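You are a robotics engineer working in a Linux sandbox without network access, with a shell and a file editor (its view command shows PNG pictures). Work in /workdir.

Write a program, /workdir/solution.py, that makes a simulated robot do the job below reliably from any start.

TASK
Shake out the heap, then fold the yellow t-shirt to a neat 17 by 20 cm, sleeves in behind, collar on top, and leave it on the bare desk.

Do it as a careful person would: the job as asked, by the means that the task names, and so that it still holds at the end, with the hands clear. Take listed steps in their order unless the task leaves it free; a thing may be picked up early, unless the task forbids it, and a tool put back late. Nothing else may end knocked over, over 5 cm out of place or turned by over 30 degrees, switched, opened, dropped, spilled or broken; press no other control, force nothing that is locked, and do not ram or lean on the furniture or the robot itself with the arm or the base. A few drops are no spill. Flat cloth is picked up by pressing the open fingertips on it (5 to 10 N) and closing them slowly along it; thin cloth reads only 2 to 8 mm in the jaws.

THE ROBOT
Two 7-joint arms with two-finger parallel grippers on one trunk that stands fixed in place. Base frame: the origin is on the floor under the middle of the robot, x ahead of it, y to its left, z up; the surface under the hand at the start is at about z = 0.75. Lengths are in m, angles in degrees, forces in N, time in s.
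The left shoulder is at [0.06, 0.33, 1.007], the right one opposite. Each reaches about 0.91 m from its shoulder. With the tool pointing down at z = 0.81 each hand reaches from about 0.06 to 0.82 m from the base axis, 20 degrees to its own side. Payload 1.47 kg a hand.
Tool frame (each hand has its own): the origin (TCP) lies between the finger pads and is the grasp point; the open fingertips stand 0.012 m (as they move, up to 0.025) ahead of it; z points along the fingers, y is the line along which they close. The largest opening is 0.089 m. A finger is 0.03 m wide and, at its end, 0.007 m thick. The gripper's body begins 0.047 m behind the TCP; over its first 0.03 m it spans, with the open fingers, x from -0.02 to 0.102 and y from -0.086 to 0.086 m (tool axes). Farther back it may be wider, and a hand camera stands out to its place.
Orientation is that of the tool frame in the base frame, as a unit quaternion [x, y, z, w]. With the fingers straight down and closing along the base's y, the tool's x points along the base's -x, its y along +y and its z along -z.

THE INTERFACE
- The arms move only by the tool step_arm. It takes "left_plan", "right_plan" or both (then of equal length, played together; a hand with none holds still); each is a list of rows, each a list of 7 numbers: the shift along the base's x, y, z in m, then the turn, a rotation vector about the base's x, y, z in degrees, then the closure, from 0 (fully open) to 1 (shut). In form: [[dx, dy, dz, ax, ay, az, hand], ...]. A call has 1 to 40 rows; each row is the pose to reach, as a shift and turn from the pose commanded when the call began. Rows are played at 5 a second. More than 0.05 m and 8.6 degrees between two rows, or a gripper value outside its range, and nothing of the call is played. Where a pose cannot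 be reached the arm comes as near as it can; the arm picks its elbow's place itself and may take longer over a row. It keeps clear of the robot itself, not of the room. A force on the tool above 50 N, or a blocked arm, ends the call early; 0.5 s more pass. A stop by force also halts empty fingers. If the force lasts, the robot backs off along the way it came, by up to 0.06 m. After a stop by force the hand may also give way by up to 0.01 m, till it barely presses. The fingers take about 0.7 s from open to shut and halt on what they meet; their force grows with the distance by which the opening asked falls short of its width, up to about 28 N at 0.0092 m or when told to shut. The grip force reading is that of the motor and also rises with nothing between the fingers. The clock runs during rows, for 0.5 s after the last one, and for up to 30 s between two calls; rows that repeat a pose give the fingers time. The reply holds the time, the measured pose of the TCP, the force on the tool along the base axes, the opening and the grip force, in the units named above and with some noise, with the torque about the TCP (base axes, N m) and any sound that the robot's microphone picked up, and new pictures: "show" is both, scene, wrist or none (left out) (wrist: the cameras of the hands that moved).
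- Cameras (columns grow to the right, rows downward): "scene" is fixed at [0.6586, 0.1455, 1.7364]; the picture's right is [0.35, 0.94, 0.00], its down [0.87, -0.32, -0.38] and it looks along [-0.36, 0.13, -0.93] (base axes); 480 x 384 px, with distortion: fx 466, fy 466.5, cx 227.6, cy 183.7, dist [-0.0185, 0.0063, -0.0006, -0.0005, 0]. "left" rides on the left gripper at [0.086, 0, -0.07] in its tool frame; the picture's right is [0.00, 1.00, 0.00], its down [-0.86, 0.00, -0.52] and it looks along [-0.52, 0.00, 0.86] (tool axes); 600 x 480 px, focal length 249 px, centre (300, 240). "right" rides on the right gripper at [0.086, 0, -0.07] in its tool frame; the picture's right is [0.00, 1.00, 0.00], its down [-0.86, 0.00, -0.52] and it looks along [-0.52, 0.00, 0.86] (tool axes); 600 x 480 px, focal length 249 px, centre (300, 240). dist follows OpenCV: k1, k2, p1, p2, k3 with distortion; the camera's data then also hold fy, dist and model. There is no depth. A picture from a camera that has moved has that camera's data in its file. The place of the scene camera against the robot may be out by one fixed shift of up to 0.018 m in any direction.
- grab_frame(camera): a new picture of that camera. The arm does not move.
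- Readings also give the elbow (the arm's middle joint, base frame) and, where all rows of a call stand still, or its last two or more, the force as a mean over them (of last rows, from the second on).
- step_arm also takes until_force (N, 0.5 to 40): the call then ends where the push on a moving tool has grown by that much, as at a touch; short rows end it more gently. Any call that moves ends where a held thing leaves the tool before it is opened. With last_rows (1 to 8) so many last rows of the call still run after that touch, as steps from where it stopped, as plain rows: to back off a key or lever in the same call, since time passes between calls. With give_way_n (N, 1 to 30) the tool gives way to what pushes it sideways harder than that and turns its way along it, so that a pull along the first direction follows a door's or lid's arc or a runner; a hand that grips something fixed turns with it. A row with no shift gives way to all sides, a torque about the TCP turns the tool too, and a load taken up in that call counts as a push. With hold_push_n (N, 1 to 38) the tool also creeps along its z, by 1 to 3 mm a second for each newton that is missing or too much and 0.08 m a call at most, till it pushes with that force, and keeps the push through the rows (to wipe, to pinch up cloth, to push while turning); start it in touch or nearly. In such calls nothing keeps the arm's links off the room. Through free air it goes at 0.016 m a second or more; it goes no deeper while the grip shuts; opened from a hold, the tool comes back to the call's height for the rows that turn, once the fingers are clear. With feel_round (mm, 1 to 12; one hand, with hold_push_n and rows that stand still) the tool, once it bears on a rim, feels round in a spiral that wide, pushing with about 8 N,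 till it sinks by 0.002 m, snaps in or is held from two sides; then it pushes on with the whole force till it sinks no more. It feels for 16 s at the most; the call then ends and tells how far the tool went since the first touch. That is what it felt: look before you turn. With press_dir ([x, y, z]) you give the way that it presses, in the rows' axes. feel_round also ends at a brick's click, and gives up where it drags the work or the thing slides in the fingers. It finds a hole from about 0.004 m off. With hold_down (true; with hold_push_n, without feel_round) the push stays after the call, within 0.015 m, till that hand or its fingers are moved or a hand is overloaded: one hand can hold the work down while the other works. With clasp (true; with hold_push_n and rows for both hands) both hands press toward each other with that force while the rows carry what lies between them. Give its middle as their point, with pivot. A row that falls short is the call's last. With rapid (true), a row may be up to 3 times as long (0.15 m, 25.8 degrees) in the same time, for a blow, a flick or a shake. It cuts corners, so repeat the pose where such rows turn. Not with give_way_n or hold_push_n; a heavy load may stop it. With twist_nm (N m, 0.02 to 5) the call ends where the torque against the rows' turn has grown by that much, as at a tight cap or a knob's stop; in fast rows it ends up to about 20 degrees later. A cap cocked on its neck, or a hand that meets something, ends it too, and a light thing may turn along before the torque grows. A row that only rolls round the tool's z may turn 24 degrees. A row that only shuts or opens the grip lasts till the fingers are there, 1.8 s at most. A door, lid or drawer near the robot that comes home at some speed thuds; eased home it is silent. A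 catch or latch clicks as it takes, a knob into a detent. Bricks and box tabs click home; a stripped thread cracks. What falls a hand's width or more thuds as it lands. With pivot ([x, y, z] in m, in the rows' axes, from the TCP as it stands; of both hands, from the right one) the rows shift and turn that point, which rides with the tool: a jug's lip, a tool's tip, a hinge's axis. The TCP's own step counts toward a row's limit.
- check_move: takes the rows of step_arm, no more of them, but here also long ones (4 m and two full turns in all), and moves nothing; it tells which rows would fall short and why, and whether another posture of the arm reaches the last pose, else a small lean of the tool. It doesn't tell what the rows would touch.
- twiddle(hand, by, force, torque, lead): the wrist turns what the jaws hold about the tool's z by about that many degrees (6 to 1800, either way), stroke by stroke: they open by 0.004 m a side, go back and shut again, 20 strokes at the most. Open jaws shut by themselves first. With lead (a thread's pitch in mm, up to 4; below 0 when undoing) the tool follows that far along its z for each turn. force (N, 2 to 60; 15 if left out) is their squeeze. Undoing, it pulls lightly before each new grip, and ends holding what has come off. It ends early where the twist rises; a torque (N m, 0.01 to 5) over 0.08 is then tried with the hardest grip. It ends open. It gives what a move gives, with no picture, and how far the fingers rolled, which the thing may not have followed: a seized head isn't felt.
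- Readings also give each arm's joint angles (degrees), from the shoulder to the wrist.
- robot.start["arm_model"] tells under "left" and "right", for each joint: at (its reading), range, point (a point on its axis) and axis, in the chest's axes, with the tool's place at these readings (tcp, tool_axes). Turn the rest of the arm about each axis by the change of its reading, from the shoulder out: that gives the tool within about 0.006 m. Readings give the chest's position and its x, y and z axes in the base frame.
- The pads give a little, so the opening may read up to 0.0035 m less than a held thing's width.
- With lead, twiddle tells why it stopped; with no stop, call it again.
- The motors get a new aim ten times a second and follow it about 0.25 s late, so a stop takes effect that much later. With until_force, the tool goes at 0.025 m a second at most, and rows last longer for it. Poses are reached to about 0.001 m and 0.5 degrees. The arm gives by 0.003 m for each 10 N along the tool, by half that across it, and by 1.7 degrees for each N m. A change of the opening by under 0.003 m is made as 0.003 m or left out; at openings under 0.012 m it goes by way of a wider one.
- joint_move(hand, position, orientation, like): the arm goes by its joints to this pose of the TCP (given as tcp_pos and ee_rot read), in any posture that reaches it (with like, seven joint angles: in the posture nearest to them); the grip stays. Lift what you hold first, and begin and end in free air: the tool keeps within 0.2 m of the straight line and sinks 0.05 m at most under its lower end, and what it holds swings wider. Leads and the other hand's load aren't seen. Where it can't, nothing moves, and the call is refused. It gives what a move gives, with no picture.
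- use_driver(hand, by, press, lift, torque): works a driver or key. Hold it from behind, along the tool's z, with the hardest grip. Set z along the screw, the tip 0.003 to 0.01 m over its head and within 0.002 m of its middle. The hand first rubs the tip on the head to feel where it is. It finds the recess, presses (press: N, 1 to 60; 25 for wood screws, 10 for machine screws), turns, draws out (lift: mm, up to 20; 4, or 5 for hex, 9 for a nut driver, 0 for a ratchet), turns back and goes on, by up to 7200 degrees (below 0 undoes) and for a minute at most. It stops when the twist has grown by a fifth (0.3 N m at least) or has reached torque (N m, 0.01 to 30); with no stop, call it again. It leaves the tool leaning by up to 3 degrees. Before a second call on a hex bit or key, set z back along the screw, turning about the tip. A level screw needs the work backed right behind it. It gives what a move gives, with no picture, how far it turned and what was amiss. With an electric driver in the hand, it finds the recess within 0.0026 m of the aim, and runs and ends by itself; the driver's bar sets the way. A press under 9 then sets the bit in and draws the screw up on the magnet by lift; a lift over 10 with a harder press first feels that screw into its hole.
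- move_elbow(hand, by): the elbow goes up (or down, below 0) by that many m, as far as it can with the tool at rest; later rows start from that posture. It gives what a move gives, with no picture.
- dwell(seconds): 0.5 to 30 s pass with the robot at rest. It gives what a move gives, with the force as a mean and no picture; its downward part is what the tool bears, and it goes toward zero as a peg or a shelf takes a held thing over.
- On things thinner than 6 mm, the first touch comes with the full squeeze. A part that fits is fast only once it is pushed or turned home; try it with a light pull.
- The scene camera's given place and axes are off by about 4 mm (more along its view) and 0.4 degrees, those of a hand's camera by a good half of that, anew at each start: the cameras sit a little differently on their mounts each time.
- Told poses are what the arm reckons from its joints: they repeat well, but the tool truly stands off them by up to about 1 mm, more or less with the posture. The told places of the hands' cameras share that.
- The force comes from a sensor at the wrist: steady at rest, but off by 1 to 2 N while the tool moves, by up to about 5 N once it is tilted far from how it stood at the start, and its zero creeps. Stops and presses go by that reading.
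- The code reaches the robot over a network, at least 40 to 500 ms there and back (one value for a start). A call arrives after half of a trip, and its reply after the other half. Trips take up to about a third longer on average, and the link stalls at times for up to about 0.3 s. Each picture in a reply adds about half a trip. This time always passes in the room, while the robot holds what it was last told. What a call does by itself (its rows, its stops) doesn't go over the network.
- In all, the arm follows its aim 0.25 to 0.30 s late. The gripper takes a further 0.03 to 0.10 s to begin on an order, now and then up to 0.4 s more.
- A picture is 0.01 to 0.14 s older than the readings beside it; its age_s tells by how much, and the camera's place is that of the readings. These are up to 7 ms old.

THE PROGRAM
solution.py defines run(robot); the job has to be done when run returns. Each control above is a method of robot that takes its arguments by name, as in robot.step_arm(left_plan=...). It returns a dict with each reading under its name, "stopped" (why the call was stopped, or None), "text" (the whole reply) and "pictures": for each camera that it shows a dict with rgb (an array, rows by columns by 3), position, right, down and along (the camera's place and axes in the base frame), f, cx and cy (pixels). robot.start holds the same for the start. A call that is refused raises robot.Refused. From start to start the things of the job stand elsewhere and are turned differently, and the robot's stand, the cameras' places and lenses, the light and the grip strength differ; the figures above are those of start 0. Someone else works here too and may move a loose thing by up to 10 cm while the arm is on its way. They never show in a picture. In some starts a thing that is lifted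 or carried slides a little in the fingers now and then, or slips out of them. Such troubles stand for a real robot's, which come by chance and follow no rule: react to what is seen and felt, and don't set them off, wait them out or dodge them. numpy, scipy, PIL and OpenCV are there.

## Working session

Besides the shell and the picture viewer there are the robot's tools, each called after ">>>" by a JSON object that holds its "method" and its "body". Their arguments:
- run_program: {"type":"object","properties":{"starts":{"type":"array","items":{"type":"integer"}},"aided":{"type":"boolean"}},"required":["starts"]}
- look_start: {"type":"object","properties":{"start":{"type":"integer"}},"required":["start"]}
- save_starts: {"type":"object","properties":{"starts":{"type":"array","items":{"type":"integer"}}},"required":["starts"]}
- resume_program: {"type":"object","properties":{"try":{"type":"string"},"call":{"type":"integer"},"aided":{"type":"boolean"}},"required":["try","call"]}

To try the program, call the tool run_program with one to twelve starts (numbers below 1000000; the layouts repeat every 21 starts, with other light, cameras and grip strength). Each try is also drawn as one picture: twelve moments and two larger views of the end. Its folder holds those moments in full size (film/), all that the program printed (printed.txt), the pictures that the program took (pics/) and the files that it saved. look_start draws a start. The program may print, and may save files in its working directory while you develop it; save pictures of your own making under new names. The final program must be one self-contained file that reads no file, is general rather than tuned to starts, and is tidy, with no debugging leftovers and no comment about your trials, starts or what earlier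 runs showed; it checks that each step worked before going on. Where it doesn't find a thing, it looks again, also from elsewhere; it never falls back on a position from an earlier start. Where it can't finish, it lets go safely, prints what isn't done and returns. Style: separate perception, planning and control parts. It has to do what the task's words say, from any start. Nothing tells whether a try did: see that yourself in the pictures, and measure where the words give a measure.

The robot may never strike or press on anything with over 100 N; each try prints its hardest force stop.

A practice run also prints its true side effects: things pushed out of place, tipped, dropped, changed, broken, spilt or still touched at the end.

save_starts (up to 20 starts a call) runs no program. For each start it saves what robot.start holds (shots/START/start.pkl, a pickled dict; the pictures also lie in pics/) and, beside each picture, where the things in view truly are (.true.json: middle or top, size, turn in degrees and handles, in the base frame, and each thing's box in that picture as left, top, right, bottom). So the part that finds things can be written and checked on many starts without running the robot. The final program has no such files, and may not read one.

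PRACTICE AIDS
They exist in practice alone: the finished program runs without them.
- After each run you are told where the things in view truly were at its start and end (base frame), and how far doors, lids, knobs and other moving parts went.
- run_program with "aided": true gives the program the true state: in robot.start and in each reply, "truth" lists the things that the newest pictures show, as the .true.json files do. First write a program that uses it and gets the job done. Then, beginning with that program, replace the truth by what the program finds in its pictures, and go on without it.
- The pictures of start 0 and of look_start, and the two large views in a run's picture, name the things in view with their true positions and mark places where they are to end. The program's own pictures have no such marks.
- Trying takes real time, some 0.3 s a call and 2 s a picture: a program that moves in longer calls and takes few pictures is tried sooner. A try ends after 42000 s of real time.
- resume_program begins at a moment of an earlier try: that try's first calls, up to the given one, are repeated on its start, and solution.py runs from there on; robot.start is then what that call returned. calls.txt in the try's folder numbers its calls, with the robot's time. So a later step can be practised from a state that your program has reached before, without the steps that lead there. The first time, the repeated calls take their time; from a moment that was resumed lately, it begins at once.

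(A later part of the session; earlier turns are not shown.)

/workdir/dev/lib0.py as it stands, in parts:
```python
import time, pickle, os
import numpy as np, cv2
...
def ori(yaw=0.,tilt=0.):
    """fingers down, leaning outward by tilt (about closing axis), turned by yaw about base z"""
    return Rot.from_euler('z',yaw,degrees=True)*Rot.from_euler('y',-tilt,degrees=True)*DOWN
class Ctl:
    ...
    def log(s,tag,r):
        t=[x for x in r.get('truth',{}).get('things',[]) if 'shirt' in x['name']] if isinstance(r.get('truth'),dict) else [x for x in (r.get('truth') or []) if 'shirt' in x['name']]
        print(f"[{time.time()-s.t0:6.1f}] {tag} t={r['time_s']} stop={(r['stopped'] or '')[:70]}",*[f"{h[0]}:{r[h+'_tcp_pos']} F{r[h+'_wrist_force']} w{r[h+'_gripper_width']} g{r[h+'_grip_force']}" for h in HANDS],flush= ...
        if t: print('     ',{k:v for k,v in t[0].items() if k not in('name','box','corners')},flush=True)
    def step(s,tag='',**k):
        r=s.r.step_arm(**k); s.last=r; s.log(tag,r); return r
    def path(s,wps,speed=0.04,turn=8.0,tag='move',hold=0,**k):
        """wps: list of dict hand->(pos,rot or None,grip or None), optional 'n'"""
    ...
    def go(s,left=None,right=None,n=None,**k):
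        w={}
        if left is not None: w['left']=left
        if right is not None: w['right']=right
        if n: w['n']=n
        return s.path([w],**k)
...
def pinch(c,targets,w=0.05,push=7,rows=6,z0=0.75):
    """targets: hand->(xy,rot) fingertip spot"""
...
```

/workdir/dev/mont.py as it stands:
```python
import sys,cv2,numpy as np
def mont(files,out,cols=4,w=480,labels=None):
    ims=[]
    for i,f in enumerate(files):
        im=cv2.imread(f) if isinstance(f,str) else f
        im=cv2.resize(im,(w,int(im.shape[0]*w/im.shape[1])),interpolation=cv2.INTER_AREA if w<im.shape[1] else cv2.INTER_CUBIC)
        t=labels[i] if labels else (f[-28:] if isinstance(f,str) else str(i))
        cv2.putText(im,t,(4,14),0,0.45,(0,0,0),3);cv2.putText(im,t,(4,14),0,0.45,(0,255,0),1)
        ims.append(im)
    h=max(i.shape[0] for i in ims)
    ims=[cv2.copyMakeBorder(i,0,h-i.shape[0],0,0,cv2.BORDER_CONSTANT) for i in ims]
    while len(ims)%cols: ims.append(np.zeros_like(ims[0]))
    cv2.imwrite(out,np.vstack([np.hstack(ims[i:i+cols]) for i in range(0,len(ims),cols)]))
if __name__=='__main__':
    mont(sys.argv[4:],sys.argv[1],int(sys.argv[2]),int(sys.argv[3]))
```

>>> {"method": "run_program", "body": {"starts": [22,43,64,85,106,127], "aided": true}}

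```text
start 22: the program ran to its end; ended at 36 s after 13 calls; force stops 0; side effects: none; picture: runs/005_start22/film.png
truly, at the start (base frame, m): bare desk top [0.515, -0.106, 0.75], turned -90.0 degrees; yellow t-shirt middle [0.47, 0.403, 0.784], its own corners (two of the hem, then the upper outer ends) [[0.37, 0.383, 0.753], [0.462, 0.369, 0.751], [0.53, 0.324, 0.754], [0.448, 0.502, 0.751]], the middle of its top edge [0.569, 0.433, 0.761], 23% lying open; white box middle [0.712, -0.35, 0.825], turned -93.0 degrees
truly, at the end (base frame, m): bare desk top [0.515, -0.106, 0.75], turned -90.0 degrees; yellow t-shirt middle [0.485, 0.207, 0.768], its own corners (two of the hem, then the upper outer ends) [[0.472, -0.024, 0.754], [0.371, 0.192, 0.752], [0.546, 0.311, 0.751], [0.448, 0.243, 0.815]], the middle of its top edge [0.413, 0.262, 0.757], 40% lying open
changed by as much l:[0.3757, 0.3594, 0.7775] F[-0.8, 0.2, 1.6] w0.04 g0.3 r:[0.4497, -0.1501, 1.0997] F[0.2, -0.4, 0.4] w0.0887 g0.0
      {'centre': [0.47, 0.404, 0.783], 'top_z': 0.865, 'own_corners': [[0.371, 0.384, 0.754], [0.462, 0.369, 0.751], [0.53, 0.324, 0.754], [0.448, 0.502, 0.751]], 'lies_open': 0.23, 'neck': [0.569, 0.433, 0.761]}
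[  56.3] close t=18.0 stop= l:[0.3781, 0.3592, 0.7774] F[1.1, -0.6, 6.3] w0.0023 g27.9 r:[0.4497, -0.1502, 1.0996] F[0.2, -0.2, 0.3] w0.0887 g0.0
      {'centre': [0.468, 0.403, 0.783], 'top_z': 0.863, 'own_corners': [[0.381, 0.378, 0.761], [0.462, 0.369, 0.752], [0.53, 0.324, 0.754], [0.448, 0.502, 0.751]], 'lies_open': 0.24, 'neck': [0.569, 0.433, 0.761]}
[  99.8] move t=22.4 stop= l:[0.4179, 0.2507, 1.2968] F[-0.1, 0.4, -0.2] w0.0023 g27.8 r:[0.4, -0.1193, 1.0997] F[0.7, -0.4, 1.4] w0.0887 g0.0
      {'centre': [0.452, 0.248, 1.033], 'top_z': 1.301, 'own_corners': [[0.424, 0.251, 1.273], [0.403, 0.281, 1.061], [0.539, 0.207, 0.861], [0.475, 0.287, 0.973]], 'lies_open': 0.13, 'neck': [0.424, 0.229, 0.887]}
[ 121.1] shake t=24.8 stop= l:[0.4184, 0.2515, 1.2962] F[1.9, 1.6, -1.1] w0.0023 g27.5 r:[0.4003, -0.1191, 1.0997] F[0.2, -0.1, 1.5] w0.0887 g0.1
      {'centre': [0.453, 0.255, 1.023], 'top_z': 1.293, 'own_corners': [[0.425, 0.252, 1.272], [0.39, 0.18, 1.063], [0.539, 0.3, 0.846], [0.399, 0.288, 0.965]], 'lies_open': 0.14, 'neck': [0.452, 0.215, 0.866]}
[ 179.3] move t=31.1 stop= l:[0.4985, -0.0218, 0.7906] F[-0.5, 0.4, 0.0] w0.0023 g27.5 r:[0.3592, -0.251, 1.2002] F[0.1, -0.3, 0.6] w0.0887 g0.0
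      {'centre': [0.485, 0.207, 0.768], 'top_z': 0.82, 'own_corners': [[0.481, -0.021, 0.773], [0.371, 0.192, 0.752], [0.546, 0.311, 0.751], [0.448, 0.243, 0.815]], 'lies_open': 0.4, 'neck': [0.413, 0.262, 0.757]}
[ 191.2] move t=32.5 stop= l:[0.4985, -0.0215, 0.7906] F[-0.4, 0.4, -0.2] w0.0623 g0.1 r:[0.3593, -0.2508, 1.2001] F[0.2, -0.2, 0.6] w0.0887 g0.0
      {'centre': [0.485, 0.207, 0.768], 'top_z': 0.82, 'own_corners': [[0.473, -0.015, 0.779], [0.371, 0.192, 0.752], [0.546, 0.311, 0.751], [0.448, 0.243, 0.815]], 'lies_open': 0.4, 'neck': [0.413, 0.262, 0.757]}
[ 205.6] move t=35.9 stop= l:[0.5005, 0.2004, 1.1504] F[-0.6, 0.1, -0.4] w0.0887 g0.0 r:[0.3593, -0.2507, 1.2002] F[0.2, -0.3, 0.5] w0.0887 g0.2
      {'centre': [0.485, 0.207, 0.768], 'top_z': 0.82, 'own_corners': [[0.472, -0.024, 0.754], [0.371, 0.192, 0.752], [0.546, 0.311, 0.751], [0.448, 0.243, 0.815]], 'lies_open': 0.4, 'neck': [0.413, 0.262, 0.757]}

start 43: the program ran to its end; ended at 37 s after 13 calls; force stops 0; side effects: none; picture: runs/005_start43/film.png
truly, at the start (base frame, m): bare desk top [0.515, -0.106, 0.75], turned -90.0 degrees; yellow t-shirt middle [0.47, 0.403, 0.784], its own corners (two of the hem, then the upper outer ends) [[0.37, 0.383, 0.753], [0.462, 0.369, 0.751], [0.53, 0.324, 0.754], [0.448, 0.502, 0.751]], the middle of its top edge [0.569, 0.433, 0.761], 23% lying open; white box middle [0.712, -0.35, 0.825], turned -93.0 degrees
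truly, at the end (base frame, m): bare desk top [0.515, -0.106, 0.75], turned -90.0 degrees; yellow t-shirt middle [0.521, 0.209, 0.771], its own corners (two of the hem, then the upper outer ends) [[0.481, -0.018, 0.755], [0.412, 0.199, 0.752], [0.505, 0.237, 0.751], [0.537, 0.294, 0.808]], the middle of its top edge [0.477, 0.32, 0.752], 36% lying open
he tool changed by as much l:[0.3712, 0.3627, 0.7773] F[0.2, -0.1, 1.4] w0.0403 g0.0 r:[0.4499, -0.1501, 1.0999] F[0.1, -0.1, -0.2] w0.089 g0.1
      {'centre': [0.47, 0.403, 0.784], 'top_z': 0.866, 'own_corners': [[0.371, 0.383, 0.751], [0.462, 0.369, 0.751], [0.53, 0.324, 0.754], [0.448, 0.502, 0.751]], 'lies_open': 0.23, 'neck': [0.569, 0.433, 0.761]}
[  72.2] close t=18.8 stop= l:[0.3707, 0.3629, 0.7775] F[-1.7, 0.1, 7.0] w0.0019 g27.5 r:[0.4498, -0.1501, 1.1] F[0.0, 0.1, -0.1] w0.089 g0.0
      {'centre': [0.469, 0.403, 0.784], 'top_z': 0.866, 'own_corners': [[0.363, 0.368, 0.75], [0.462, 0.369, 0.751], [0.53, 0.324, 0.754], [0.448, 0.502, 0.751]], 'lies_open': 0.23, 'neck': [0.569, 0.433, 0.761]}
[ 111.1] move t=22.9 stop= l:[0.4198, 0.2498, 1.299] F[-0.2, 0.4, -0.3] w0.0019 g27.7 r:[0.4, -0.1198, 1.0998] F[-0.2, 0.0, -0.5] w0.089 g0.1
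      {'centre': [0.458, 0.248, 1.048], 'top_z': 1.309, 'own_corners': [[0.433, 0.25, 1.274], [0.375, 0.24, 1.073], [0.559, 0.217, 0.879], [0.365, 0.249, 0.997]], 'lies_open': 0.15, 'neck': [0.447, 0.249, 0.893]}
[ 129.4] shake t=25.0 stop= l:[0.421, 0.2512, 1.2993] F[1.5, 1.1, -1.3] w0.0019 g27.8 r:[0.4005, -0.1196, 1.0999] F[0.1, 0.0, -0.5] w0.089 g0.0
      {'centre': [0.452, 0.257, 1.042], 'top_z': 1.309, 'own_corners': [[0.434, 0.251, 1.274], [0.382, 0.255, 1.069], [0.509, 0.228, 0.863], [0.391, 0.292, 0.982]], 'lies_open': 0.15, 'neck': [0.442, 0.257, 0.886]}
[ 194.2] move t=31.3 stop= l:[0.4991, -0.021, 0.7906] F[-0.1, 0.3, -0.2] w0.0019 g27.6 r:[0.36, -0.2498, 1.2002] F[-0.1, -0.1, -0.4] w0.089 g0.1
      {'centre': [0.52, 0.208, 0.771], 'top_z': 0.815, 'own_corners': [[0.484, -0.021, 0.766], [0.412, 0.199, 0.752], [0.505, 0.237, 0.751], [0.537, 0.294, 0.809]], 'lies_open': 0.36, 'neck': [0.477, 0.32, 0.752]}
[ 208.4] move t=33.4 stop= l:[0.4982, -0.0217, 0.7895] F[-0.1, 0.1, -0.1] w0.0621 g0.0 r:[0.36, -0.2498, 1.2002] F[-0.1, 0.1, -0.2] w0.089 g0.1
      {'centre': [0.521, 0.209, 0.771], 'top_z': 0.815, 'own_corners': [[0.481, -0.018, 0.755], [0.412, 0.199, 0.752], [0.505, 0.237, 0.751], [0.537, 0.294, 0.808]], 'lies_open': 0.36, 'neck': [0.477, 0.32, 0.752]}
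[ 213.1] move t=36.4 stop= l:[0.4999, 0.2006, 1.1502] F[0.0, 0.3, -0.3] w0.0864 g0.0 r:[0.3594, -0.2504, 1.2] F[-0.1, 0.2, -0.2] w0.089 g0.0
      {'centre': [0.521, 0.209, 0.771], 'top_z': 0.815, 'own_corners': [[0.481, -0.018, 0.755], [0.412, 0.199, 0.752], [0.505, 0.237, 0.751], [0.537, 0.294, 0.808]], 'lies_open': 0.36, 'neck': [0.477, 0.32, 0.752]}

start 64: the program ran to its end; ended at 38 s after 13 calls; force stops 0; side effects: none; picture: runs/005_start64/film.png
truly, at the start (base frame, m): bare desk top [0.515, -0.106, 0.75], turned -90.0 degrees; yellow t-shirt middle [0.47, 0.403, 0.784], its own corners (two of the hem, then the upper outer ends) [[0.37, 0.383, 0.753], [0.462, 0.369, 0.751], [0.53, 0.324, 0.754], [0.448, 0.502, 0.751]], the middle of its top edge [0.569, 0.433, 0.761], 23% lying open; white box middle [0.712, -0.35, 0.825], turned -93.0 degrees
truly, at the end (base frame, m): bare desk top [0.515, -0.106, 0.75], turned -90.0 degrees; yellow t-shirt middle [0.477, 0.195, 0.766], its own corners (two of the hem, then the upper outer ends) [[0.397, 0.33, 0.752], [0.52, 0.257, 0.758], [0.493, -0.026, 0.759], [0.479, 0.307, 0.751]], the middle of its top edge [0.568, 0.157, 0.752], 41% lying open
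n the tool changed by as much l:[0.5384, 0.3381, 0.7787] F[0.6, 0.0, 1.8] w0.0404 g0.1 r:[0.45, -0.1499, 1.1002] F[0.1, 0.0, -0.1] w0.0888 g0.1
      {'centre': [0.471, 0.403, 0.783], 'top_z': 0.865, 'own_corners': [[0.37, 0.383, 0.753], [0.462, 0.369, 0.751], [0.528, 0.327, 0.751], [0.448, 0.502, 0.751]], 'lies_open': 0.23, 'neck': [0.569, 0.433, 0.761]}
[ 106.1] close t=21.1 stop= l:[0.5393, 0.3389, 0.7788] F[-0.3, 0.6, 7.8] w0.0072 g2.8 r:[0.4499, -0.15, 1.1003] F[0.5, 0.0, -0.3] w0.0888 g0.1
      {'centre': [0.472, 0.402, 0.782], 'top_z': 0.861, 'own_corners': [[0.37, 0.383, 0.753], [0.462, 0.369, 0.751], [0.536, 0.339, 0.751], [0.448, 0.502, 0.751]], 'lies_open': 0.23, 'neck': [0.569, 0.433, 0.761]}
[ 150.1] move t=25.3 stop= l:[0.4181, 0.2496, 1.2965] F[0.3, 0.6, 0.0] w0.0036 g26.2 r:[0.3998, -0.119, 1.1002] F[0.1, 0.1, -0.1] w0.0888 g0.0
      {'centre': [0.427, 0.251, 1.041], 'top_z': 1.287, 'own_corners': [[0.357, 0.22, 0.839], [0.416, 0.269, 0.978], [0.444, 0.249, 1.279], [0.451, 0.269, 0.863]], 'lies_open': 0.12, 'neck': [0.516, 0.246, 1.086]}
[ 173.0] shake t=27.6 stop= l:[0.4203, 0.2507, 1.2955] F[2.8, 1.3, -2.7] w0.0036 g26.1 r:[0.4009, -0.1195, 1.0996] F[0.9, 0.1, -0.5] w0.0888 g0.1
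      {'centre': [0.44, 0.255, 1.033], 'top_z': 1.286, 'own_corners': [[0.395, 0.275, 0.822], [0.436, 0.243, 0.969], [0.446, 0.25, 1.278], [0.458, 0.202, 0.865]], 'lies_open': 0.1, 'neck': [0.485, 0.244, 1.089]}
[ 231.1] move t=33.5 stop= l:[0.4981, -0.021, 0.791] F[0.2, 0.2, 0.1] w0.0036 g26.1 r:[0.3591, -0.2501, 1.2001] F[0.6, -0.1, -0.1] w0.0888 g0.1
      {'centre': [0.477, 0.194, 0.766], 'top_z': 0.817, 'own_corners': [[0.397, 0.33, 0.752], [0.519, 0.257, 0.758], [0.496, -0.021, 0.759], [0.479, 0.307, 0.751]], 'lies_open': 0.41, 'neck': [0.568, 0.157, 0.752]}
[ 240.5] move t=34.9 stop= l:[0.4978, -0.0214, 0.7911] F[0.2, -0.2, 0.0] w0.0624 g0.1 r:[0.3591, -0.2501, 1.2] F[0.5, -0.3, -0.1] w0.0888 g0.0
      {'centre': [0.477, 0.195, 0.766], 'top_z': 0.817, 'own_corners': [[0.397, 0.33, 0.752], [0.52, 0.257, 0.758], [0.493, -0.026, 0.759], [0.479, 0.307, 0.751]], 'lies_open': 0.41, 'neck': [0.568, 0.157, 0.752]}
[ 246.8] move t=38.1 stop= l:[0.4997, 0.2, 1.1502] F[0.1, 0.6, 0.2] w0.0888 g0.0 r:[0.3591, -0.2501, 1.2001] F[0.5, 0.4, -0.3] w0.0888 g0.1
      {'centre': [0.477, 0.195, 0.766], 'top_z': 0.817, 'own_corners': [[0.397, 0.33, 0.752], [0.52, 0.257, 0.758], [0.493, -0.026, 0.759], [0.479, 0.307, 0.751]], 'lies_open': 0.41, 'neck': [0.568, 0.157, 0.752]}

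start 85: the program ran to its end; ended at 37 s after 13 calls; force stops 0; side effects: none; picture: runs/005_start85/film.png
truly, at the start (base frame, m): bare desk top [0.515, -0.106, 0.75], turned -90.0 degrees; yellow t-shirt middle [0.47, 0.403, 0.784], its own corners (two of the hem, then the upper outer ends) [[0.37, 0.383, 0.753], [0.462, 0.369, 0.751], [0.53, 0.324, 0.754], [0.448, 0.502, 0.751]], the middle of its top edge [0.569, 0.433, 0.761], 23% lying open; white box middle [0.712, -0.35, 0.825], turned -93.0 degrees; thick USB cable middle [0.82, -0.134, 0.759]
truly, at the end (base frame, m): bare desk top [0.515, -0.106, 0.75], turned -90.0 degrees; yellow t-shirt middle [0.485, 0.187, 0.766], its own corners (two of the hem, then the upper outer ends) [[0.487, 0.288, 0.752], [0.592, 0.233, 0.754], [0.51, -0.033, 0.768], [0.423, 0.302, 0.751]], the middle of its top edge [0.404, 0.159, 0.752], 44% lying open
changed by as much l:[0.5373, 0.3385, 0.7776] F[0.2, -0.2, 1.7] w0.04 g0.3 r:[0.4499, -0.1504, 1.1002] F[0.0, 0.1, -0.4] w0.0888 g0.1
      {'centre': [0.47, 0.403, 0.782], 'top_z': 0.859, 'own_corners': [[0.37, 0.383, 0.753], [0.462, 0.369, 0.751], [0.531, 0.322, 0.756], [0.448, 0.502, 0.751]], 'lies_open': 0.23, 'neck': [0.569, 0.433, 0.761]}
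[  63.5] close t=17.2 stop= l:[0.5378, 0.3383, 0.7774] F[-0.4, 0.0, 6.1] w0.0024 g21.8 r:[0.4499, -0.1504, 1.1002] F[0.2, 0.1, -0.4] w0.0888 g0.1
      {'centre': [0.475, 0.402, 0.781], 'top_z': 0.856, 'own_corners': [[0.37, 0.383, 0.753], [0.462, 0.369, 0.751], [0.534, 0.325, 0.758], [0.448, 0.502, 0.751]], 'lies_open': 0.23, 'neck': [0.57, 0.435, 0.761]}
[ 109.7] move t=21.9 stop= l:[0.4199, 0.2493, 1.2959] F[0.7, -1.6, 0.2] w0.0024 g21.1 r:[0.4006, -0.1197, 1.0991] F[0.4, 0.2, -0.1] w0.0888 g0.1
      {'centre': [0.442, 0.244, 1.04], 'top_z': 1.309, 'own_corners': [[0.46, 0.236, 0.835], [0.434, 0.3, 0.987], [0.442, 0.249, 1.296], [0.402, 0.227, 0.86]], 'lies_open': 0.12, 'neck': [0.398, 0.312, 1.078]}
[ 137.7] shake t=24.8 stop= l:[0.4195, 0.2497, 1.2951] F[0.5, -1.5, 0.1] w0.0024 g21.3 r:[0.4002, -0.1196, 1.0993] F[0.1, -0.1, -0.1] w0.0888 g0.1
      {'centre': [0.442, 0.249, 1.036], 'top_z': 1.308, 'own_corners': [[0.47, 0.257, 0.827], [0.508, 0.295, 0.985], [0.442, 0.249, 1.296], [0.402, 0.243, 0.853]], 'lies_open': 0.12, 'neck': [0.411, 0.318, 1.076]}
[ 204.1] move t=31.2 stop= l:[0.5001, -0.0199, 0.7922] F[0.1, 0.0, -0.1] w0.0024 g21.2 r:[0.3596, -0.2503, 1.2003] F[0.0, 0.2, -0.2] w0.0888 g0.0
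      {'centre': [0.485, 0.186, 0.767], 'top_z': 0.809, 'own_corners': [[0.487, 0.288, 0.752], [0.592, 0.232, 0.754], [0.511, -0.02, 0.774], [0.423, 0.302, 0.751]], 'lies_open': 0.42, 'neck': [0.406, 0.157, 0.752]}
[ 216.0] move t=32.5 stop= l:[0.4999, -0.02, 0.7917] F[0.0, -0.1, 0.0] w0.0624 g0.0 r:[0.3596, -0.2503, 1.2003] F[0.1, 0.1, -0.2] w0.0888 g0.1
      {'centre': [0.485, 0.188, 0.766], 'top_z': 0.809, 'own_corners': [[0.487, 0.288, 0.752], [0.592, 0.233, 0.754], [0.52, -0.01, 0.768], [0.423, 0.302, 0.751]], 'lies_open': 0.43, 'neck': [0.404, 0.159, 0.752]}
[ 224.4] move t=36.4 stop= l:[0.5004, 0.1996, 1.1494] F[0.1, -0.6, 0.4] w0.0888 g0.0 r:[0.3595, -0.2504, 1.2003] F[-0.1, 0.1, -0.2] w0.0888 g0.1
      {'centre': [0.485, 0.187, 0.766], 'top_z': 0.809, 'own_corners': [[0.487, 0.288, 0.752], [0.592, 0.233, 0.754], [0.51, -0.033, 0.768], [0.423, 0.302, 0.751]], 'lies_open': 0.44, 'neck': [0.404, 0.159, 0.752]}

start 106: the program ran to its end; ended at 36 s after 13 calls; force stops 0; side effects: none; picture: runs/005_start106/film.png
truly, at the start (base frame, m): bare desk top [0.515, -0.106, 0.75], turned -90.0 degrees; yellow t-shirt middle [0.47, 0.403, 0.784], its own corners (two of the hem, then the upper outer ends) [[0.37, 0.383, 0.753], [0.462, 0.369, 0.751], [0.53, 0.324, 0.754], [0.448, 0.502, 0.751]], the middle of its top edge [0.569, 0.433, 0.761], 23% lying open; white box middle [0.712, -0.35, 0.825], turned -93.0 degrees
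truly, at the end (base frame, m): bare desk top [0.515, -0.106, 0.75], turned -90.0 degrees; yellow t-shirt middle [0.465, 0.141, 0.766], its own corners (two of the hem, then the upper outer ends) [[0.436, 0.194, 0.752], [0.446, 0.294, 0.753], [0.52, 0.121, 0.751], [0.529, 0.122, 0.758]], the middle of its top edge [0.5, -0.036, 0.755], 29% lying open
he tool changed by as much l:[0.5661, 0.42, 0.777] F[0.1, -0.3, 1.6] w0.0396 g0.2 r:[0.45, -0.1504, 1.1001] F[-0.1, 0.2, -0.2] w0.0888 g0.0
      {'centre': [0.471, 0.403, 0.783], 'top_z': 0.866, 'own_corners': [[0.37, 0.383, 0.753], [0.462, 0.369, 0.751], [0.53, 0.323, 0.754], [0.448, 0.502, 0.751]], 'lies_open': 0.23, 'neck': [0.568, 0.432, 0.755]}
[ 103.0] close t=20.3 stop= l:[0.5666, 0.4196, 0.7774] F[0.6, -0.2, 6.6] w0.0043 g27.3 r:[0.45, -0.1505, 1.1001] F[-0.1, 0.3, -0.2] w0.0888 g0.0
      {'centre': [0.475, 0.406, 0.781], 'top_z': 0.857, 'own_corners': [[0.37, 0.383, 0.753], [0.462, 0.369, 0.751], [0.53, 0.323, 0.754], [0.448, 0.502, 0.751]], 'lies_open': 0.22, 'neck': [0.569, 0.42, 0.756]}
[ 152.8] move t=24.3 stop= l:[0.4178, 0.2503, 1.2968] F[-1.6, 1.2, -1.6] w0.004 g27.6 r:[0.3996, -0.1192, 1.0998] F[0.1, 0.2, -0.7] w0.0888 g0.1
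      {'centre': [0.426, 0.245, 1.088], 'top_z': 1.293, 'own_corners': [[0.432, 0.21, 0.896], [0.415, 0.243, 0.893], [0.489, 0.201, 1.082], [0.48, 0.237, 1.093]], 'lies_open': 0.09, 'neck': [0.437, 0.251, 1.288]}
[ 175.2] shake t=26.3 stop= l:[0.4202, 0.2513, 1.2954] F[-0.2, 1.4, -2.7] w0.004 g28.2 r:[0.4001, -0.1193, 1.0999] F[0.4, 0.5, -0.8] w0.0888 g0.1
      {'centre': [0.424, 0.242, 1.081], 'top_z': 1.291, 'own_corners': [[0.414, 0.197, 0.887], [0.407, 0.247, 0.879], [0.486, 0.201, 1.077], [0.494, 0.245, 1.094]], 'lies_open': 0.09, 'neck': [0.44, 0.252, 1.286]}
[ 236.4] move t=31.8 stop= l:[0.4991, -0.0205, 0.7913] F[0.0, 0.6, 0.4] w0.004 g28.0 r:[0.3595, -0.2504, 1.2005] F[0.0, 0.0, -0.3] w0.0888 g0.1
      {'centre': [0.464, 0.14, 0.766], 'top_z': 0.796, 'own_corners': [[0.436, 0.194, 0.751], [0.446, 0.294, 0.752], [0.52, 0.121, 0.751], [0.529, 0.121, 0.759]], 'lies_open': 0.28, 'neck': [0.501, -0.019, 0.769]}
[ 246.5] move t=33.2 stop= l:[0.4985, -0.0211, 0.791] F[0.0, 0.0, -0.1] w0.0624 g0.1 r:[0.3595, -0.2505, 1.2005] F[0.1, 0.0, -0.2] w0.0888 g0.0
      {'centre': [0.464, 0.142, 0.766], 'top_z': 0.795, 'own_corners': [[0.436, 0.194, 0.752], [0.446, 0.294, 0.752], [0.52, 0.121, 0.751], [0.529, 0.122, 0.759]], 'lies_open': 0.29, 'neck': [0.505, -0.007, 0.758]}
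[ 256.4] move t=36.2 stop= l:[0.5, 0.2007, 1.1497] F[-0.4, 0.6, -0.4] w0.0888 g0.0 r:[0.3595, -0.2504, 1.2005] F[0.0, 0.1, -0.3] w0.0888 g0.1
      {'centre': [0.465, 0.141, 0.766], 'top_z': 0.795, 'own_corners': [[0.436, 0.194, 0.752], [0.446, 0.294, 0.753], [0.52, 0.121, 0.751], [0.529, 0.122, 0.758]], 'lies_open': 0.29, 'neck': [0.5, -0.036, 0.755]}

start 127: the program ran to its end; ended at 33 s after 13 calls; force stops 0; side effects: none; picture: runs/005_start127/film.png
truly, at the start (base frame, m): bare desk top [0.515, -0.106, 0.75], turned -90.0 degrees; yellow t-shirt middle [0.47, 0.403, 0.784], its own corners (two of the hem, then the upper outer ends) [[0.37, 0.383, 0.753], [0.462, 0.369, 0.751], [0.53, 0.324, 0.754], [0.448, 0.502, 0.751]], the middle of its top edge [0.569, 0.433, 0.761], 23% lying open; white box middle [0.712, -0.35, 0.825], turned -93.0 degrees
truly, at the end (base frame, m): bare desk top [0.515, -0.106, 0.75], turned -90.0 degrees; yellow t-shirt middle [0.49, 0.085, 0.764], its own corners (two of the hem, then the upper outer ends) [[0.502, 0.113, 0.752], [0.477, 0.088, 0.777], [0.573, 0.122, 0.751], [0.379, 0.24, 0.757]], the middle of its top edge [0.575, 0.149, 0.753], 39% lying open

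[  14.2] move t=12.9 stop= l:[0.4898, 0.41, 0.8452] F[0.0, 0.2, 0.6] w0.0623 g0.0 r:[0.4498, -0.15, 1.1001] F[0.3, 0.0, -0.1] w0.0887 g0.1
      {'centre': [0.471, 0.404, 0.781], 'top_z': 0.848, 'own_corners': [[0.37, 0.383, 0.753], [0.462, 0.369, 0.751], [0.53, 0.324, 0.754], [0.448, 0.502, 0.751]], 'lies_open': 0.23, 'neck': [0.569, 0.433, 0.761]}
[  32.9] move t=14.7 stop= l:[0.4899, 0.4095, 0.8347] F[-0.6, 0.2, 0.2] w0.0068 g12.5 r:[0.4499, -0.15, 1.1002] F[0.1, -0.1, -0.1] w0.0887 g0.1
      {'centre': [0.473, 0.407, 0.778], 'top_z': 0.84, 'own_corners': [[0.37, 0.383, 0.753], [0.462, 0.369, 0.752], [0.531, 0.326, 0.757], [0.448, 0.502, 0.751]], 'lies_open': 0.23, 'neck': [0.572, 0.432, 0.761]}
[  85.8] move t=18.9 stop= l:[0.4199, 0.2495, 1.3003] F[0.8, 0.5, -0.5] w0.0065 g12.4 r:[0.4001, -0.1197, 1.0997] F[-0.3, -0.1, 0.0] w0.0887 g0.0
      {'centre': [0.465, 0.252, 1.187], 'top_z': 1.327, 'own_corners': [[0.439, 0.182, 1.081], [0.477, 0.242, 1.181], [0.531, 0.226, 1.163], [0.419, 0.273, 1.001]], 'lies_open': 0.14, 'neck': [0.513, 0.266, 1.121]}
[ 118.9] shake t=21.3 stop= l:[0.4232, 0.2518, 1.2974] F[3.6, 1.9, -3.0] w0.0065 g11.7 r:[0.4014, -0.1195, 1.0992] F[1.0, 0.5, -0.3] w0.0887 g0.1
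      {'centre': [0.464, 0.271, 1.179], 'top_z': 1.321, 'own_corners': [[0.43, 0.215, 1.064], [0.473, 0.272, 1.175], [0.547, 0.298, 1.151], [0.428, 0.241, 1.02]], 'lies_open': 0.15, 'neck': [0.502, 0.322, 1.11]}
[ 196.4] move t=27.6 stop= l:[0.4973, -0.022, 0.7932] F[0.0, 0.8, 1.6] w0.0065 g12.5 r:[0.3584, -0.2501, 1.2009] F[-0.2, 0.0, -0.1] w0.0887 g0.0
      {'centre': [0.489, 0.08, 0.764], 'top_z': 0.799, 'own_corners': [[0.502, 0.112, 0.752], [0.476, 0.083, 0.777], [0.573, 0.122, 0.751], [0.38, 0.238, 0.758]], 'lies_open': 0.39, 'neck': [0.575, 0.146, 0.754]}
[ 214.5] move t=29.0 stop= l:[0.4964, -0.0218, 0.7924] F[0.0, -0.2, 0.2] w0.062 g0.1 r:[0.3585, -0.25, 1.2009] F[-0.1, -0.2, 0.1] w0.0887 g0.0
      {'centre': [0.489, 0.086, 0.764], 'top_z': 0.797, 'own_corners': [[0.502, 0.113, 0.752], [0.477, 0.089, 0.777], [0.573, 0.122, 0.751], [0.379, 0.24, 0.757]], 'lies_open': 0.38, 'neck': [0.575, 0.149, 0.753]}
[ 225.6] move t=32.2 stop= l:[0.5007, 0.2006, 1.1504] F[0.4, 0.2, 0.1] w0.0883 g0.0 r:[0.3585, -0.2501, 1.2009] F[0.2, 0.2, -0.1] w0.0887 g0.0
      {'centre': [0.49, 0.085, 0.764], 'top_z': 0.794, 'own_corners': [[0.502, 0.113, 0.752], [0.477, 0.088, 0.777], [0.573, 0.122, 0.751], [0.379, 0.24, 0.757]], 'lies_open': 0.39, 'neck': [0.575, 0.149, 0.753]}
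```

```bash
cd /workdir; ls runs/005_start22/pics/*png; head -8 runs/005_start22/printed.txt | cut -c1-200; cat runs/005_start22/calls.txt; F=""; for s in 22 43 64 85 106 127; do F="$F $(ls runs/005_start$s/pics/*_left.png | tail -1)"; done;  python3 dev/mont.py dev/m1.png 3 600 $F;  F=""; for s in 22 43 64 85 106 127; do F="$F $(ls runs/005_start$s/pics/*_right.png | tail -1)"; done;  python3 dev/mont.py dev/m2.png 3 600 $F
```

```text
runs/005_start22/pics/000_left.png
runs/005_start22/pics/000_right.png
runs/005_start22/pics/000_scene.png
runs/005_start22/pics/004_left.png
runs/005_start22/pics/005_right.png
runs/005_start22/pics/010_left.png
runs/005_start22/pics/010_right.png
runs/005_start22/pics/010_scene.png
runs/005_start22/pics/011_left.png
runs/005_start22/pics/011_scene.png
runs/005_start22/pics/012_right.png
runs/005_start22/pics/016_left.png
runs/005_start22/pics/016_scene.png
[   2.7] home t=4.2 stop= l:[0.4498, 0.2802, 1.0499] F[-0.5, 0.1, 0.2] w0.0887 g0.1 r:[0.4363, -0.1554, 1.0634] F[0.2, 0.0, -0.2] w0.0887 g0.2
      {'centre': [0.47, 0.403, 0.784], 'top_z': 0.866, 'own_corners': [[0.37, 0.383, 0.753], [0.462, 0.369, 0.751], [0.53, 0.324, 0.754], [0.448, 0.502, 0.751]], 'lies_open': 0.23, 'neck': [0.569, 0.4
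[  8. -29.   0. 135.  -3.  59.   9.] [8.6, -28.7, -0.2, 134.8, -2.6, 59.0, 9.4]
[   5.5] home t=8.6 stop= l:[0.4499, 0.2803, 1.0501] F[-0.2, 0.3, 0.1] w0.0887 g0.1 r:[0.4498, -0.1502, 1.0995] F[-0.1, -0.4, 0.3] w0.0887 g0.1
      {'centre': [0.47, 0.403, 0.784], 'top_z': 0.866, 'own_corners': [[0.37, 0.383, 0.753], [0.462, 0.369, 0.751], [0.53, 0.324, 0.754], [0.448, 0.502, 0.751]], 'lies_open': 0.23, 'neck': [0.569, 0.4
[ 28. -20.   0. 119.  -8.  68.  30.] [29.8, -20.3, -1.2, 119.6, -8.2, 67.6, 30.9]
[  12.4] above t=13.2 stop= l:[0.3746, 0.3604, 0.7856] F[-0.6, -0.3, -0.3] w0.04 g0.1 r:[0.4498, -0.15, 1.0995] F[0.3, -0.5, 0.6] w0.0887 g0.2
      {'centre': [0.47, 0.404, 0.783], 'top_z': 0.866, 'own_corners': [[0.37, 0.383, 0.753], [0.462, 0.369, 0.751], [0.53, 0.324, 0.754], [0.448, 0.502, 0.751]], 'lies_open': 0.23, 'neck': [0.569, 0.4
1 4.2 s joint_move
2 8.6 s joint_move
3 8.8 s grab_frame
4 9.3 s grab_frame
5 13.2 s step_arm
6 14.8 s step_arm
7 18.0 s step_arm
8 22.4 s step_arm
9 24.8 s step_arm
10 25.4 s grab_frame
11 31.1 s step_arm
12 32.5 s step_arm
13 35.9 s step_arm
```

View /workdir/dev/m1.png

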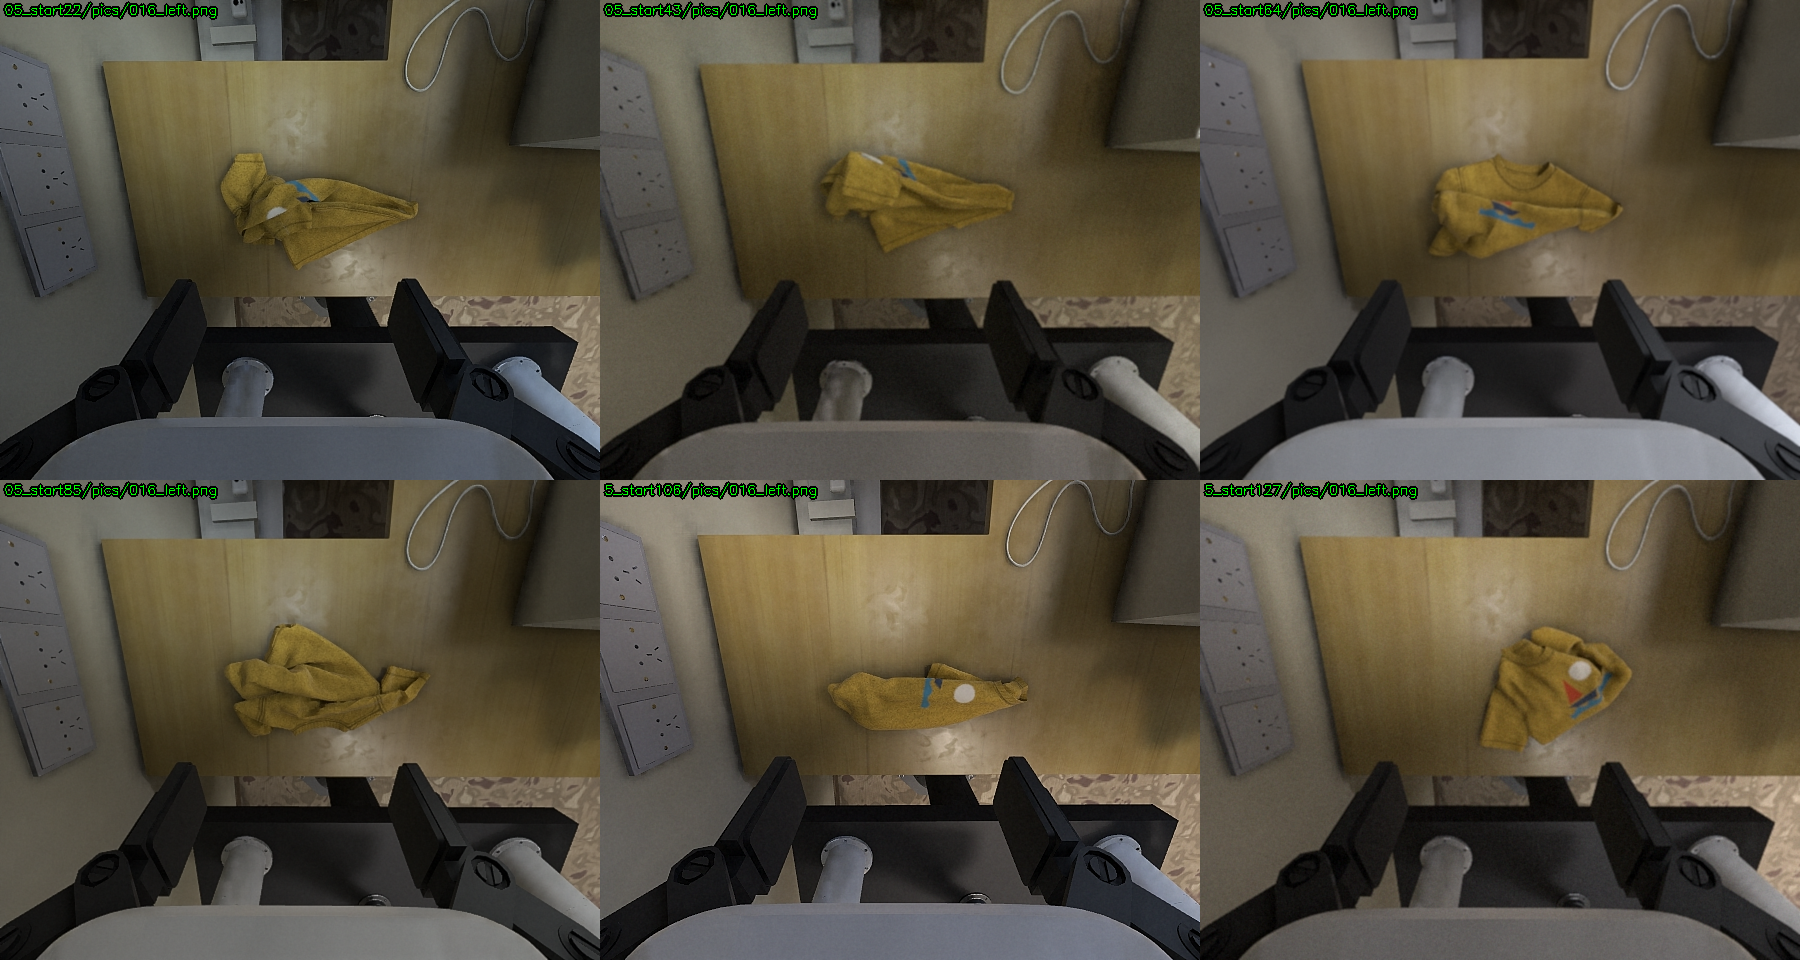

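View /workdir/dev/m2.png

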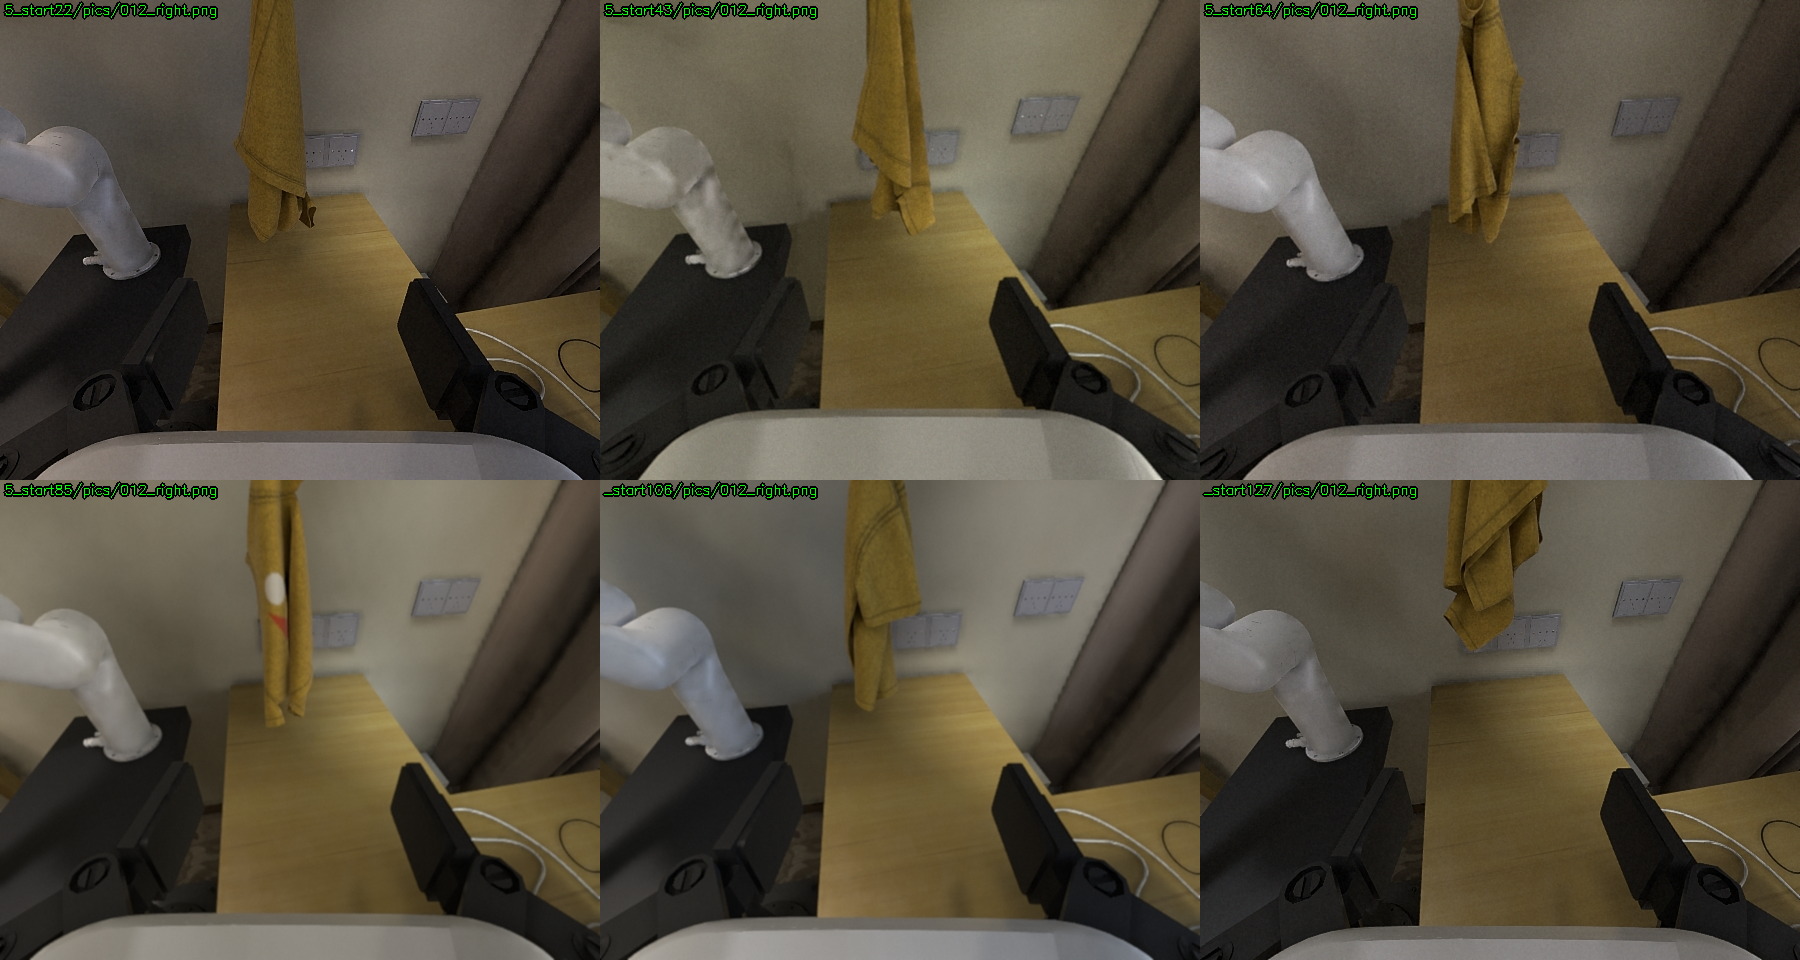

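```bash
cd /workdir
python3 - <<'E'
s=open('dev/lib0.py').read()
s=s.replace("import time, pickle, os","import time, pickle, os, builtins\ndef print(*a,**k):\n    with open('log.txt','a') as f: builtins.print(*a,file=f)")
open('dev/lib0.py','w').write(s)
E
cat > solution.py <<'E'
import sys,os
sys.path.insert(0,'/workdir/dev')
from lib0 import *
def run(robot):
    c=Ctl(robot)
    # A (0.472,-0.024)  B (0.371,0.192)
    c.go(left=([0.40,0.2,0.95],ori(-20,0)),right=([0.45,-0.05,0.95],ori(20,0)))
    r=pinch(c,{'left':((0.386,0.188),ori(-10,0)),'right':((0.476,-0.010),ori(20,0))},w=0.04)
    c.path([{'left':([0.42,0.22,0.95],ori(0,20)),'right':([0.44,0.0,0.95],ori(0,20))},{'left':([0.50,0.235,1.27],ori(0,50)),'right':([0.50,0.005,1.27],ori(0,50))}],show='both')
    pl=[[x,0,z,0,0,0,1] for x,z in ((0.05,-0.12),(0,0),(0.05,-0.12),(0,0),(0,0),(0,0))]
    c.step('shake',left_plan=pl,right_plan=pl,rapid=True,show='both')
    def both(x,z,t): return {'left':([x,0.235,z],ori(0,t)),'right':([x,0.005,z],ori(0,t))}
    c.path([both(0.69,1.19,50),both(0.66,1.10,45),both(0.33,0.80,30),both(0.31,0.785,30)],show='both')
    c.go(left=(None,None,0.5),right=(None,None,0.5),n=1)
    c.path([both(0.28,0.85,30),{'left':([0.44,0.2,1.15],ori(0,20),0),'right':([0.42,-0.1,1.15],ori(30,25),0)}],show='both')
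E
```

```text
(no output)
```

>>> {"method": "resume_program", "body": {"try": "005_start22", "call": 13, "aided": true}}

```text
start 22: the program ran to its end; ended at 69 s after 9 calls; force stops 0; side effects: none; picture: runs/006_start22/film.png
truly, at the start (base frame, m): bare desk top [0.515, -0.106, 0.75], turned -90.0 degrees; yellow t-shirt middle [0.47, 0.403, 0.784], its own corners (two of the hem, then the upper outer ends) [[0.37, 0.383, 0.753], [0.462, 0.369, 0.751], [0.53, 0.324, 0.754], [0.448, 0.502, 0.751]], the middle of its top edge [0.569, 0.433, 0.761], 23% lying open; white box middle [0.712, -0.35, 0.825], turned -93.0 degrees
truly, at the end (base frame, m): bare desk top [0.515, -0.106, 0.75], turned -90.0 degrees; yellow t-shirt middle [0.492, 0.119, 0.757], its own corners (two of the hem, then the upper outer ends) [[0.298, 0.016, 0.752], [0.309, 0.234, 0.761], [0.575, 0.265, 0.751], [0.573, -0.074, 0.755]], the middle of its top edge [0.667, 0.133, 0.756], 77% lying open
```

```bash
cd /workdir; cut -c1-230 runs/006_start22/log.txt; ls runs/006_start22/pics/*png; python3 dev/mont.py dev/m1.png 3 600 $(ls runs/006_start22/pics/*png | tail -9)
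```

```text
[   2.0] move t=38.8 stop= l:[0.3993, 0.1998, 0.9496] F[-0.4, -0.1, -0.1] w0.0887 g0.0 r:[0.451, -0.0496, 0.9499] F[0.1, -0.3, 0.9] w0.0887 g0.0
      {'centre': [0.485, 0.207, 0.768], 'top_z': 0.82, 'own_corners': [[0.472, -0.024, 0.754], [0.371, 0.192, 0.752], [0.546, 0.311, 0.751], [0.448, 0.243, 0.815]], 'lies_open': 0.4, 'neck': [0.413, 0.262, 0.757]}
[   5.0] above t=40.7 stop= l:[0.3865, 0.1877, 0.7857] F[-0.8, 0.2, 0.0] w0.04 g0.1 r:[0.4758, -0.01, 0.7865] F[0.3, 0.4, 0.1] w0.04 g0.1
      {'centre': [0.485, 0.207, 0.767], 'top_z': 0.819, 'own_corners': [[0.473, -0.024, 0.752], [0.372, 0.192, 0.752], [0.546, 0.311, 0.751], [0.448, 0.243, 0.815]], 'lies_open': 0.4, 'neck': [0.413, 0.262, 0.757]}
[  16.7] touch t=42.3 stop=stopped in row 2 (right hand): the force on the tool changed by as muc l:[0.3859, 0.1882, 0.7767] F[0.2, 0.1, 1.0] w0.04 g0.0 r:[0.4764, -0.01, 0.7778] F[0.2, 0.1, 1.5] w0.04 g0.1
      {'centre': [0.485, 0.207, 0.767], 'top_z': 0.819, 'own_corners': [[0.47, -0.024, 0.752], [0.371, 0.193, 0.752], [0.546, 0.311, 0.751], [0.447, 0.243, 0.814]], 'lies_open': 0.41, 'neck': [0.413, 0.262, 0.757]}
[  97.4] close t=50.5 stop= l:[0.3882, 0.1869, 0.7766] F[-1.3, -0.8, 8.2] w0.0023 g25.3 r:[0.4763, -0.0082, 0.7776] F[-0.3, 2.3, 5.9] w0.0072 g3.1
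      {'centre': [0.484, 0.202, 0.767], 'top_z': 0.809, 'own_corners': [[0.465, -0.013, 0.756], [0.373, 0.19, 0.756], [0.546, 0.311, 0.751], [0.44, 0.233, 0.805]], 'lies_open': 0.39, 'neck': [0.413, 0.262, 0.757]}
[ 130.4] move t=54.2 stop= l:[0.4982, 0.2357, 1.2677] F[-0.3, -2.4, -0.1] w0.0023 g25.1 r:[0.4993, 0.0035, 1.2674] F[0.5, 2.5, 0.8] w0.0029 g24.7
      {'centre': [0.543, 0.121, 1.113], 'top_z': 1.281, 'own_corners': [[0.506, 0.003, 1.244], [0.503, 0.236, 1.243], [0.488, 0.24, 0.979], [0.586, 0.003, 1.031]], 'lies_open': 0.18, 'neck': [0.588, 0.127, 0.946]}
[ 149.0] shake t=56.6 stop= l:[0.4981, 0.2369, 1.2664] F[-0.1, -1.7, -0.1] w0.0023 g25.7 r:[0.4999, 0.004, 1.264] F[1.0, 2.5, -0.3] w0.0029 g24.5
      {'centre': [0.56, 0.114, 1.107], 'top_z': 1.277, 'own_corners': [[0.507, 0.004, 1.24], [0.504, 0.237, 1.242], [0.552, 0.232, 0.976], [0.653, 0.008, 1.028]], 'lies_open': 0.24, 'neck': [0.628, 0.126, 0.949]}
[ 200.1] move t=63.0 stop= l:[0.3102, 0.2339, 0.7852] F[-0.1, -1.5, 0.4] w0.0023 g25.3 r:[0.3093, 0.0039, 0.7868] F[0.0, 1.4, 0.5] w0.0029 g24.5
      {'centre': [0.492, 0.118, 0.759], 'top_z': 0.787, 'own_corners': [[0.307, 0.004, 0.762], [0.307, 0.234, 0.76], [0.575, 0.265, 0.751], [0.574, -0.074, 0.755]], 'lies_open': 0.74, 'neck': [0.667, 0.134, 0.756]}
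[ 211.8] move t=64.8 stop= l:[0.3105, 0.2343, 0.7856] F[-0.1, 0.2, 0.2] w0.0444 g0.1 r:[0.3096, 0.0034, 0.7871] F[-0.2, -0.5, 0.5] w0.0447 g0.0
      {'centre': [0.492, 0.119, 0.757], 'top_z': 0.782, 'own_corners': [[0.298, 0.016, 0.752], [0.309, 0.234, 0.761], [0.575, 0.265, 0.751], [0.573, -0.074, 0.755]], 'lies_open': 0.77, 'neck': [0.667, 0.133, 0.756]}
[ 220.0] move t=68.4 stop= l:[0.4393, 0.2009, 1.15] F[-0.4, 0.5, -0.1] w0.0887 g0.2 r:[0.4205, -0.0995, 1.1493] F[0.5, 0.1, 0.1] w0.0887 g0.0
      {'centre': [0.492, 0.119, 0.757], 'top_z': 0.782, 'own_corners': [[0.298, 0.016, 0.752], [0.309, 0.234, 0.761], [0.575, 0.265, 0.751], [0.573, -0.074, 0.755]], 'lies_open': 0.77, 'neck': [0.667, 0.133, 0.756]}
runs/006_start22/pics/018_left.png
runs/006_start22/pics/018_scene.png
runs/006_start22/pics/025_left.png
runs/006_start22/pics/025_right.png
runs/006_start22/pics/025_scene.png
runs/006_start22/pics/026_left.png
runs/006_start22/pics/026_right.png
runs/006_start22/pics/026_scene.png
runs/006_start22/pics/027_left.png
runs/006_start22/pics/027_right.png
runs/006_start22/pics/027_scene.png
runs/006_start22/pics/029_left.png
runs/006_start22/pics/029_right.png
runs/006_start22/pics/029_scene.png
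```

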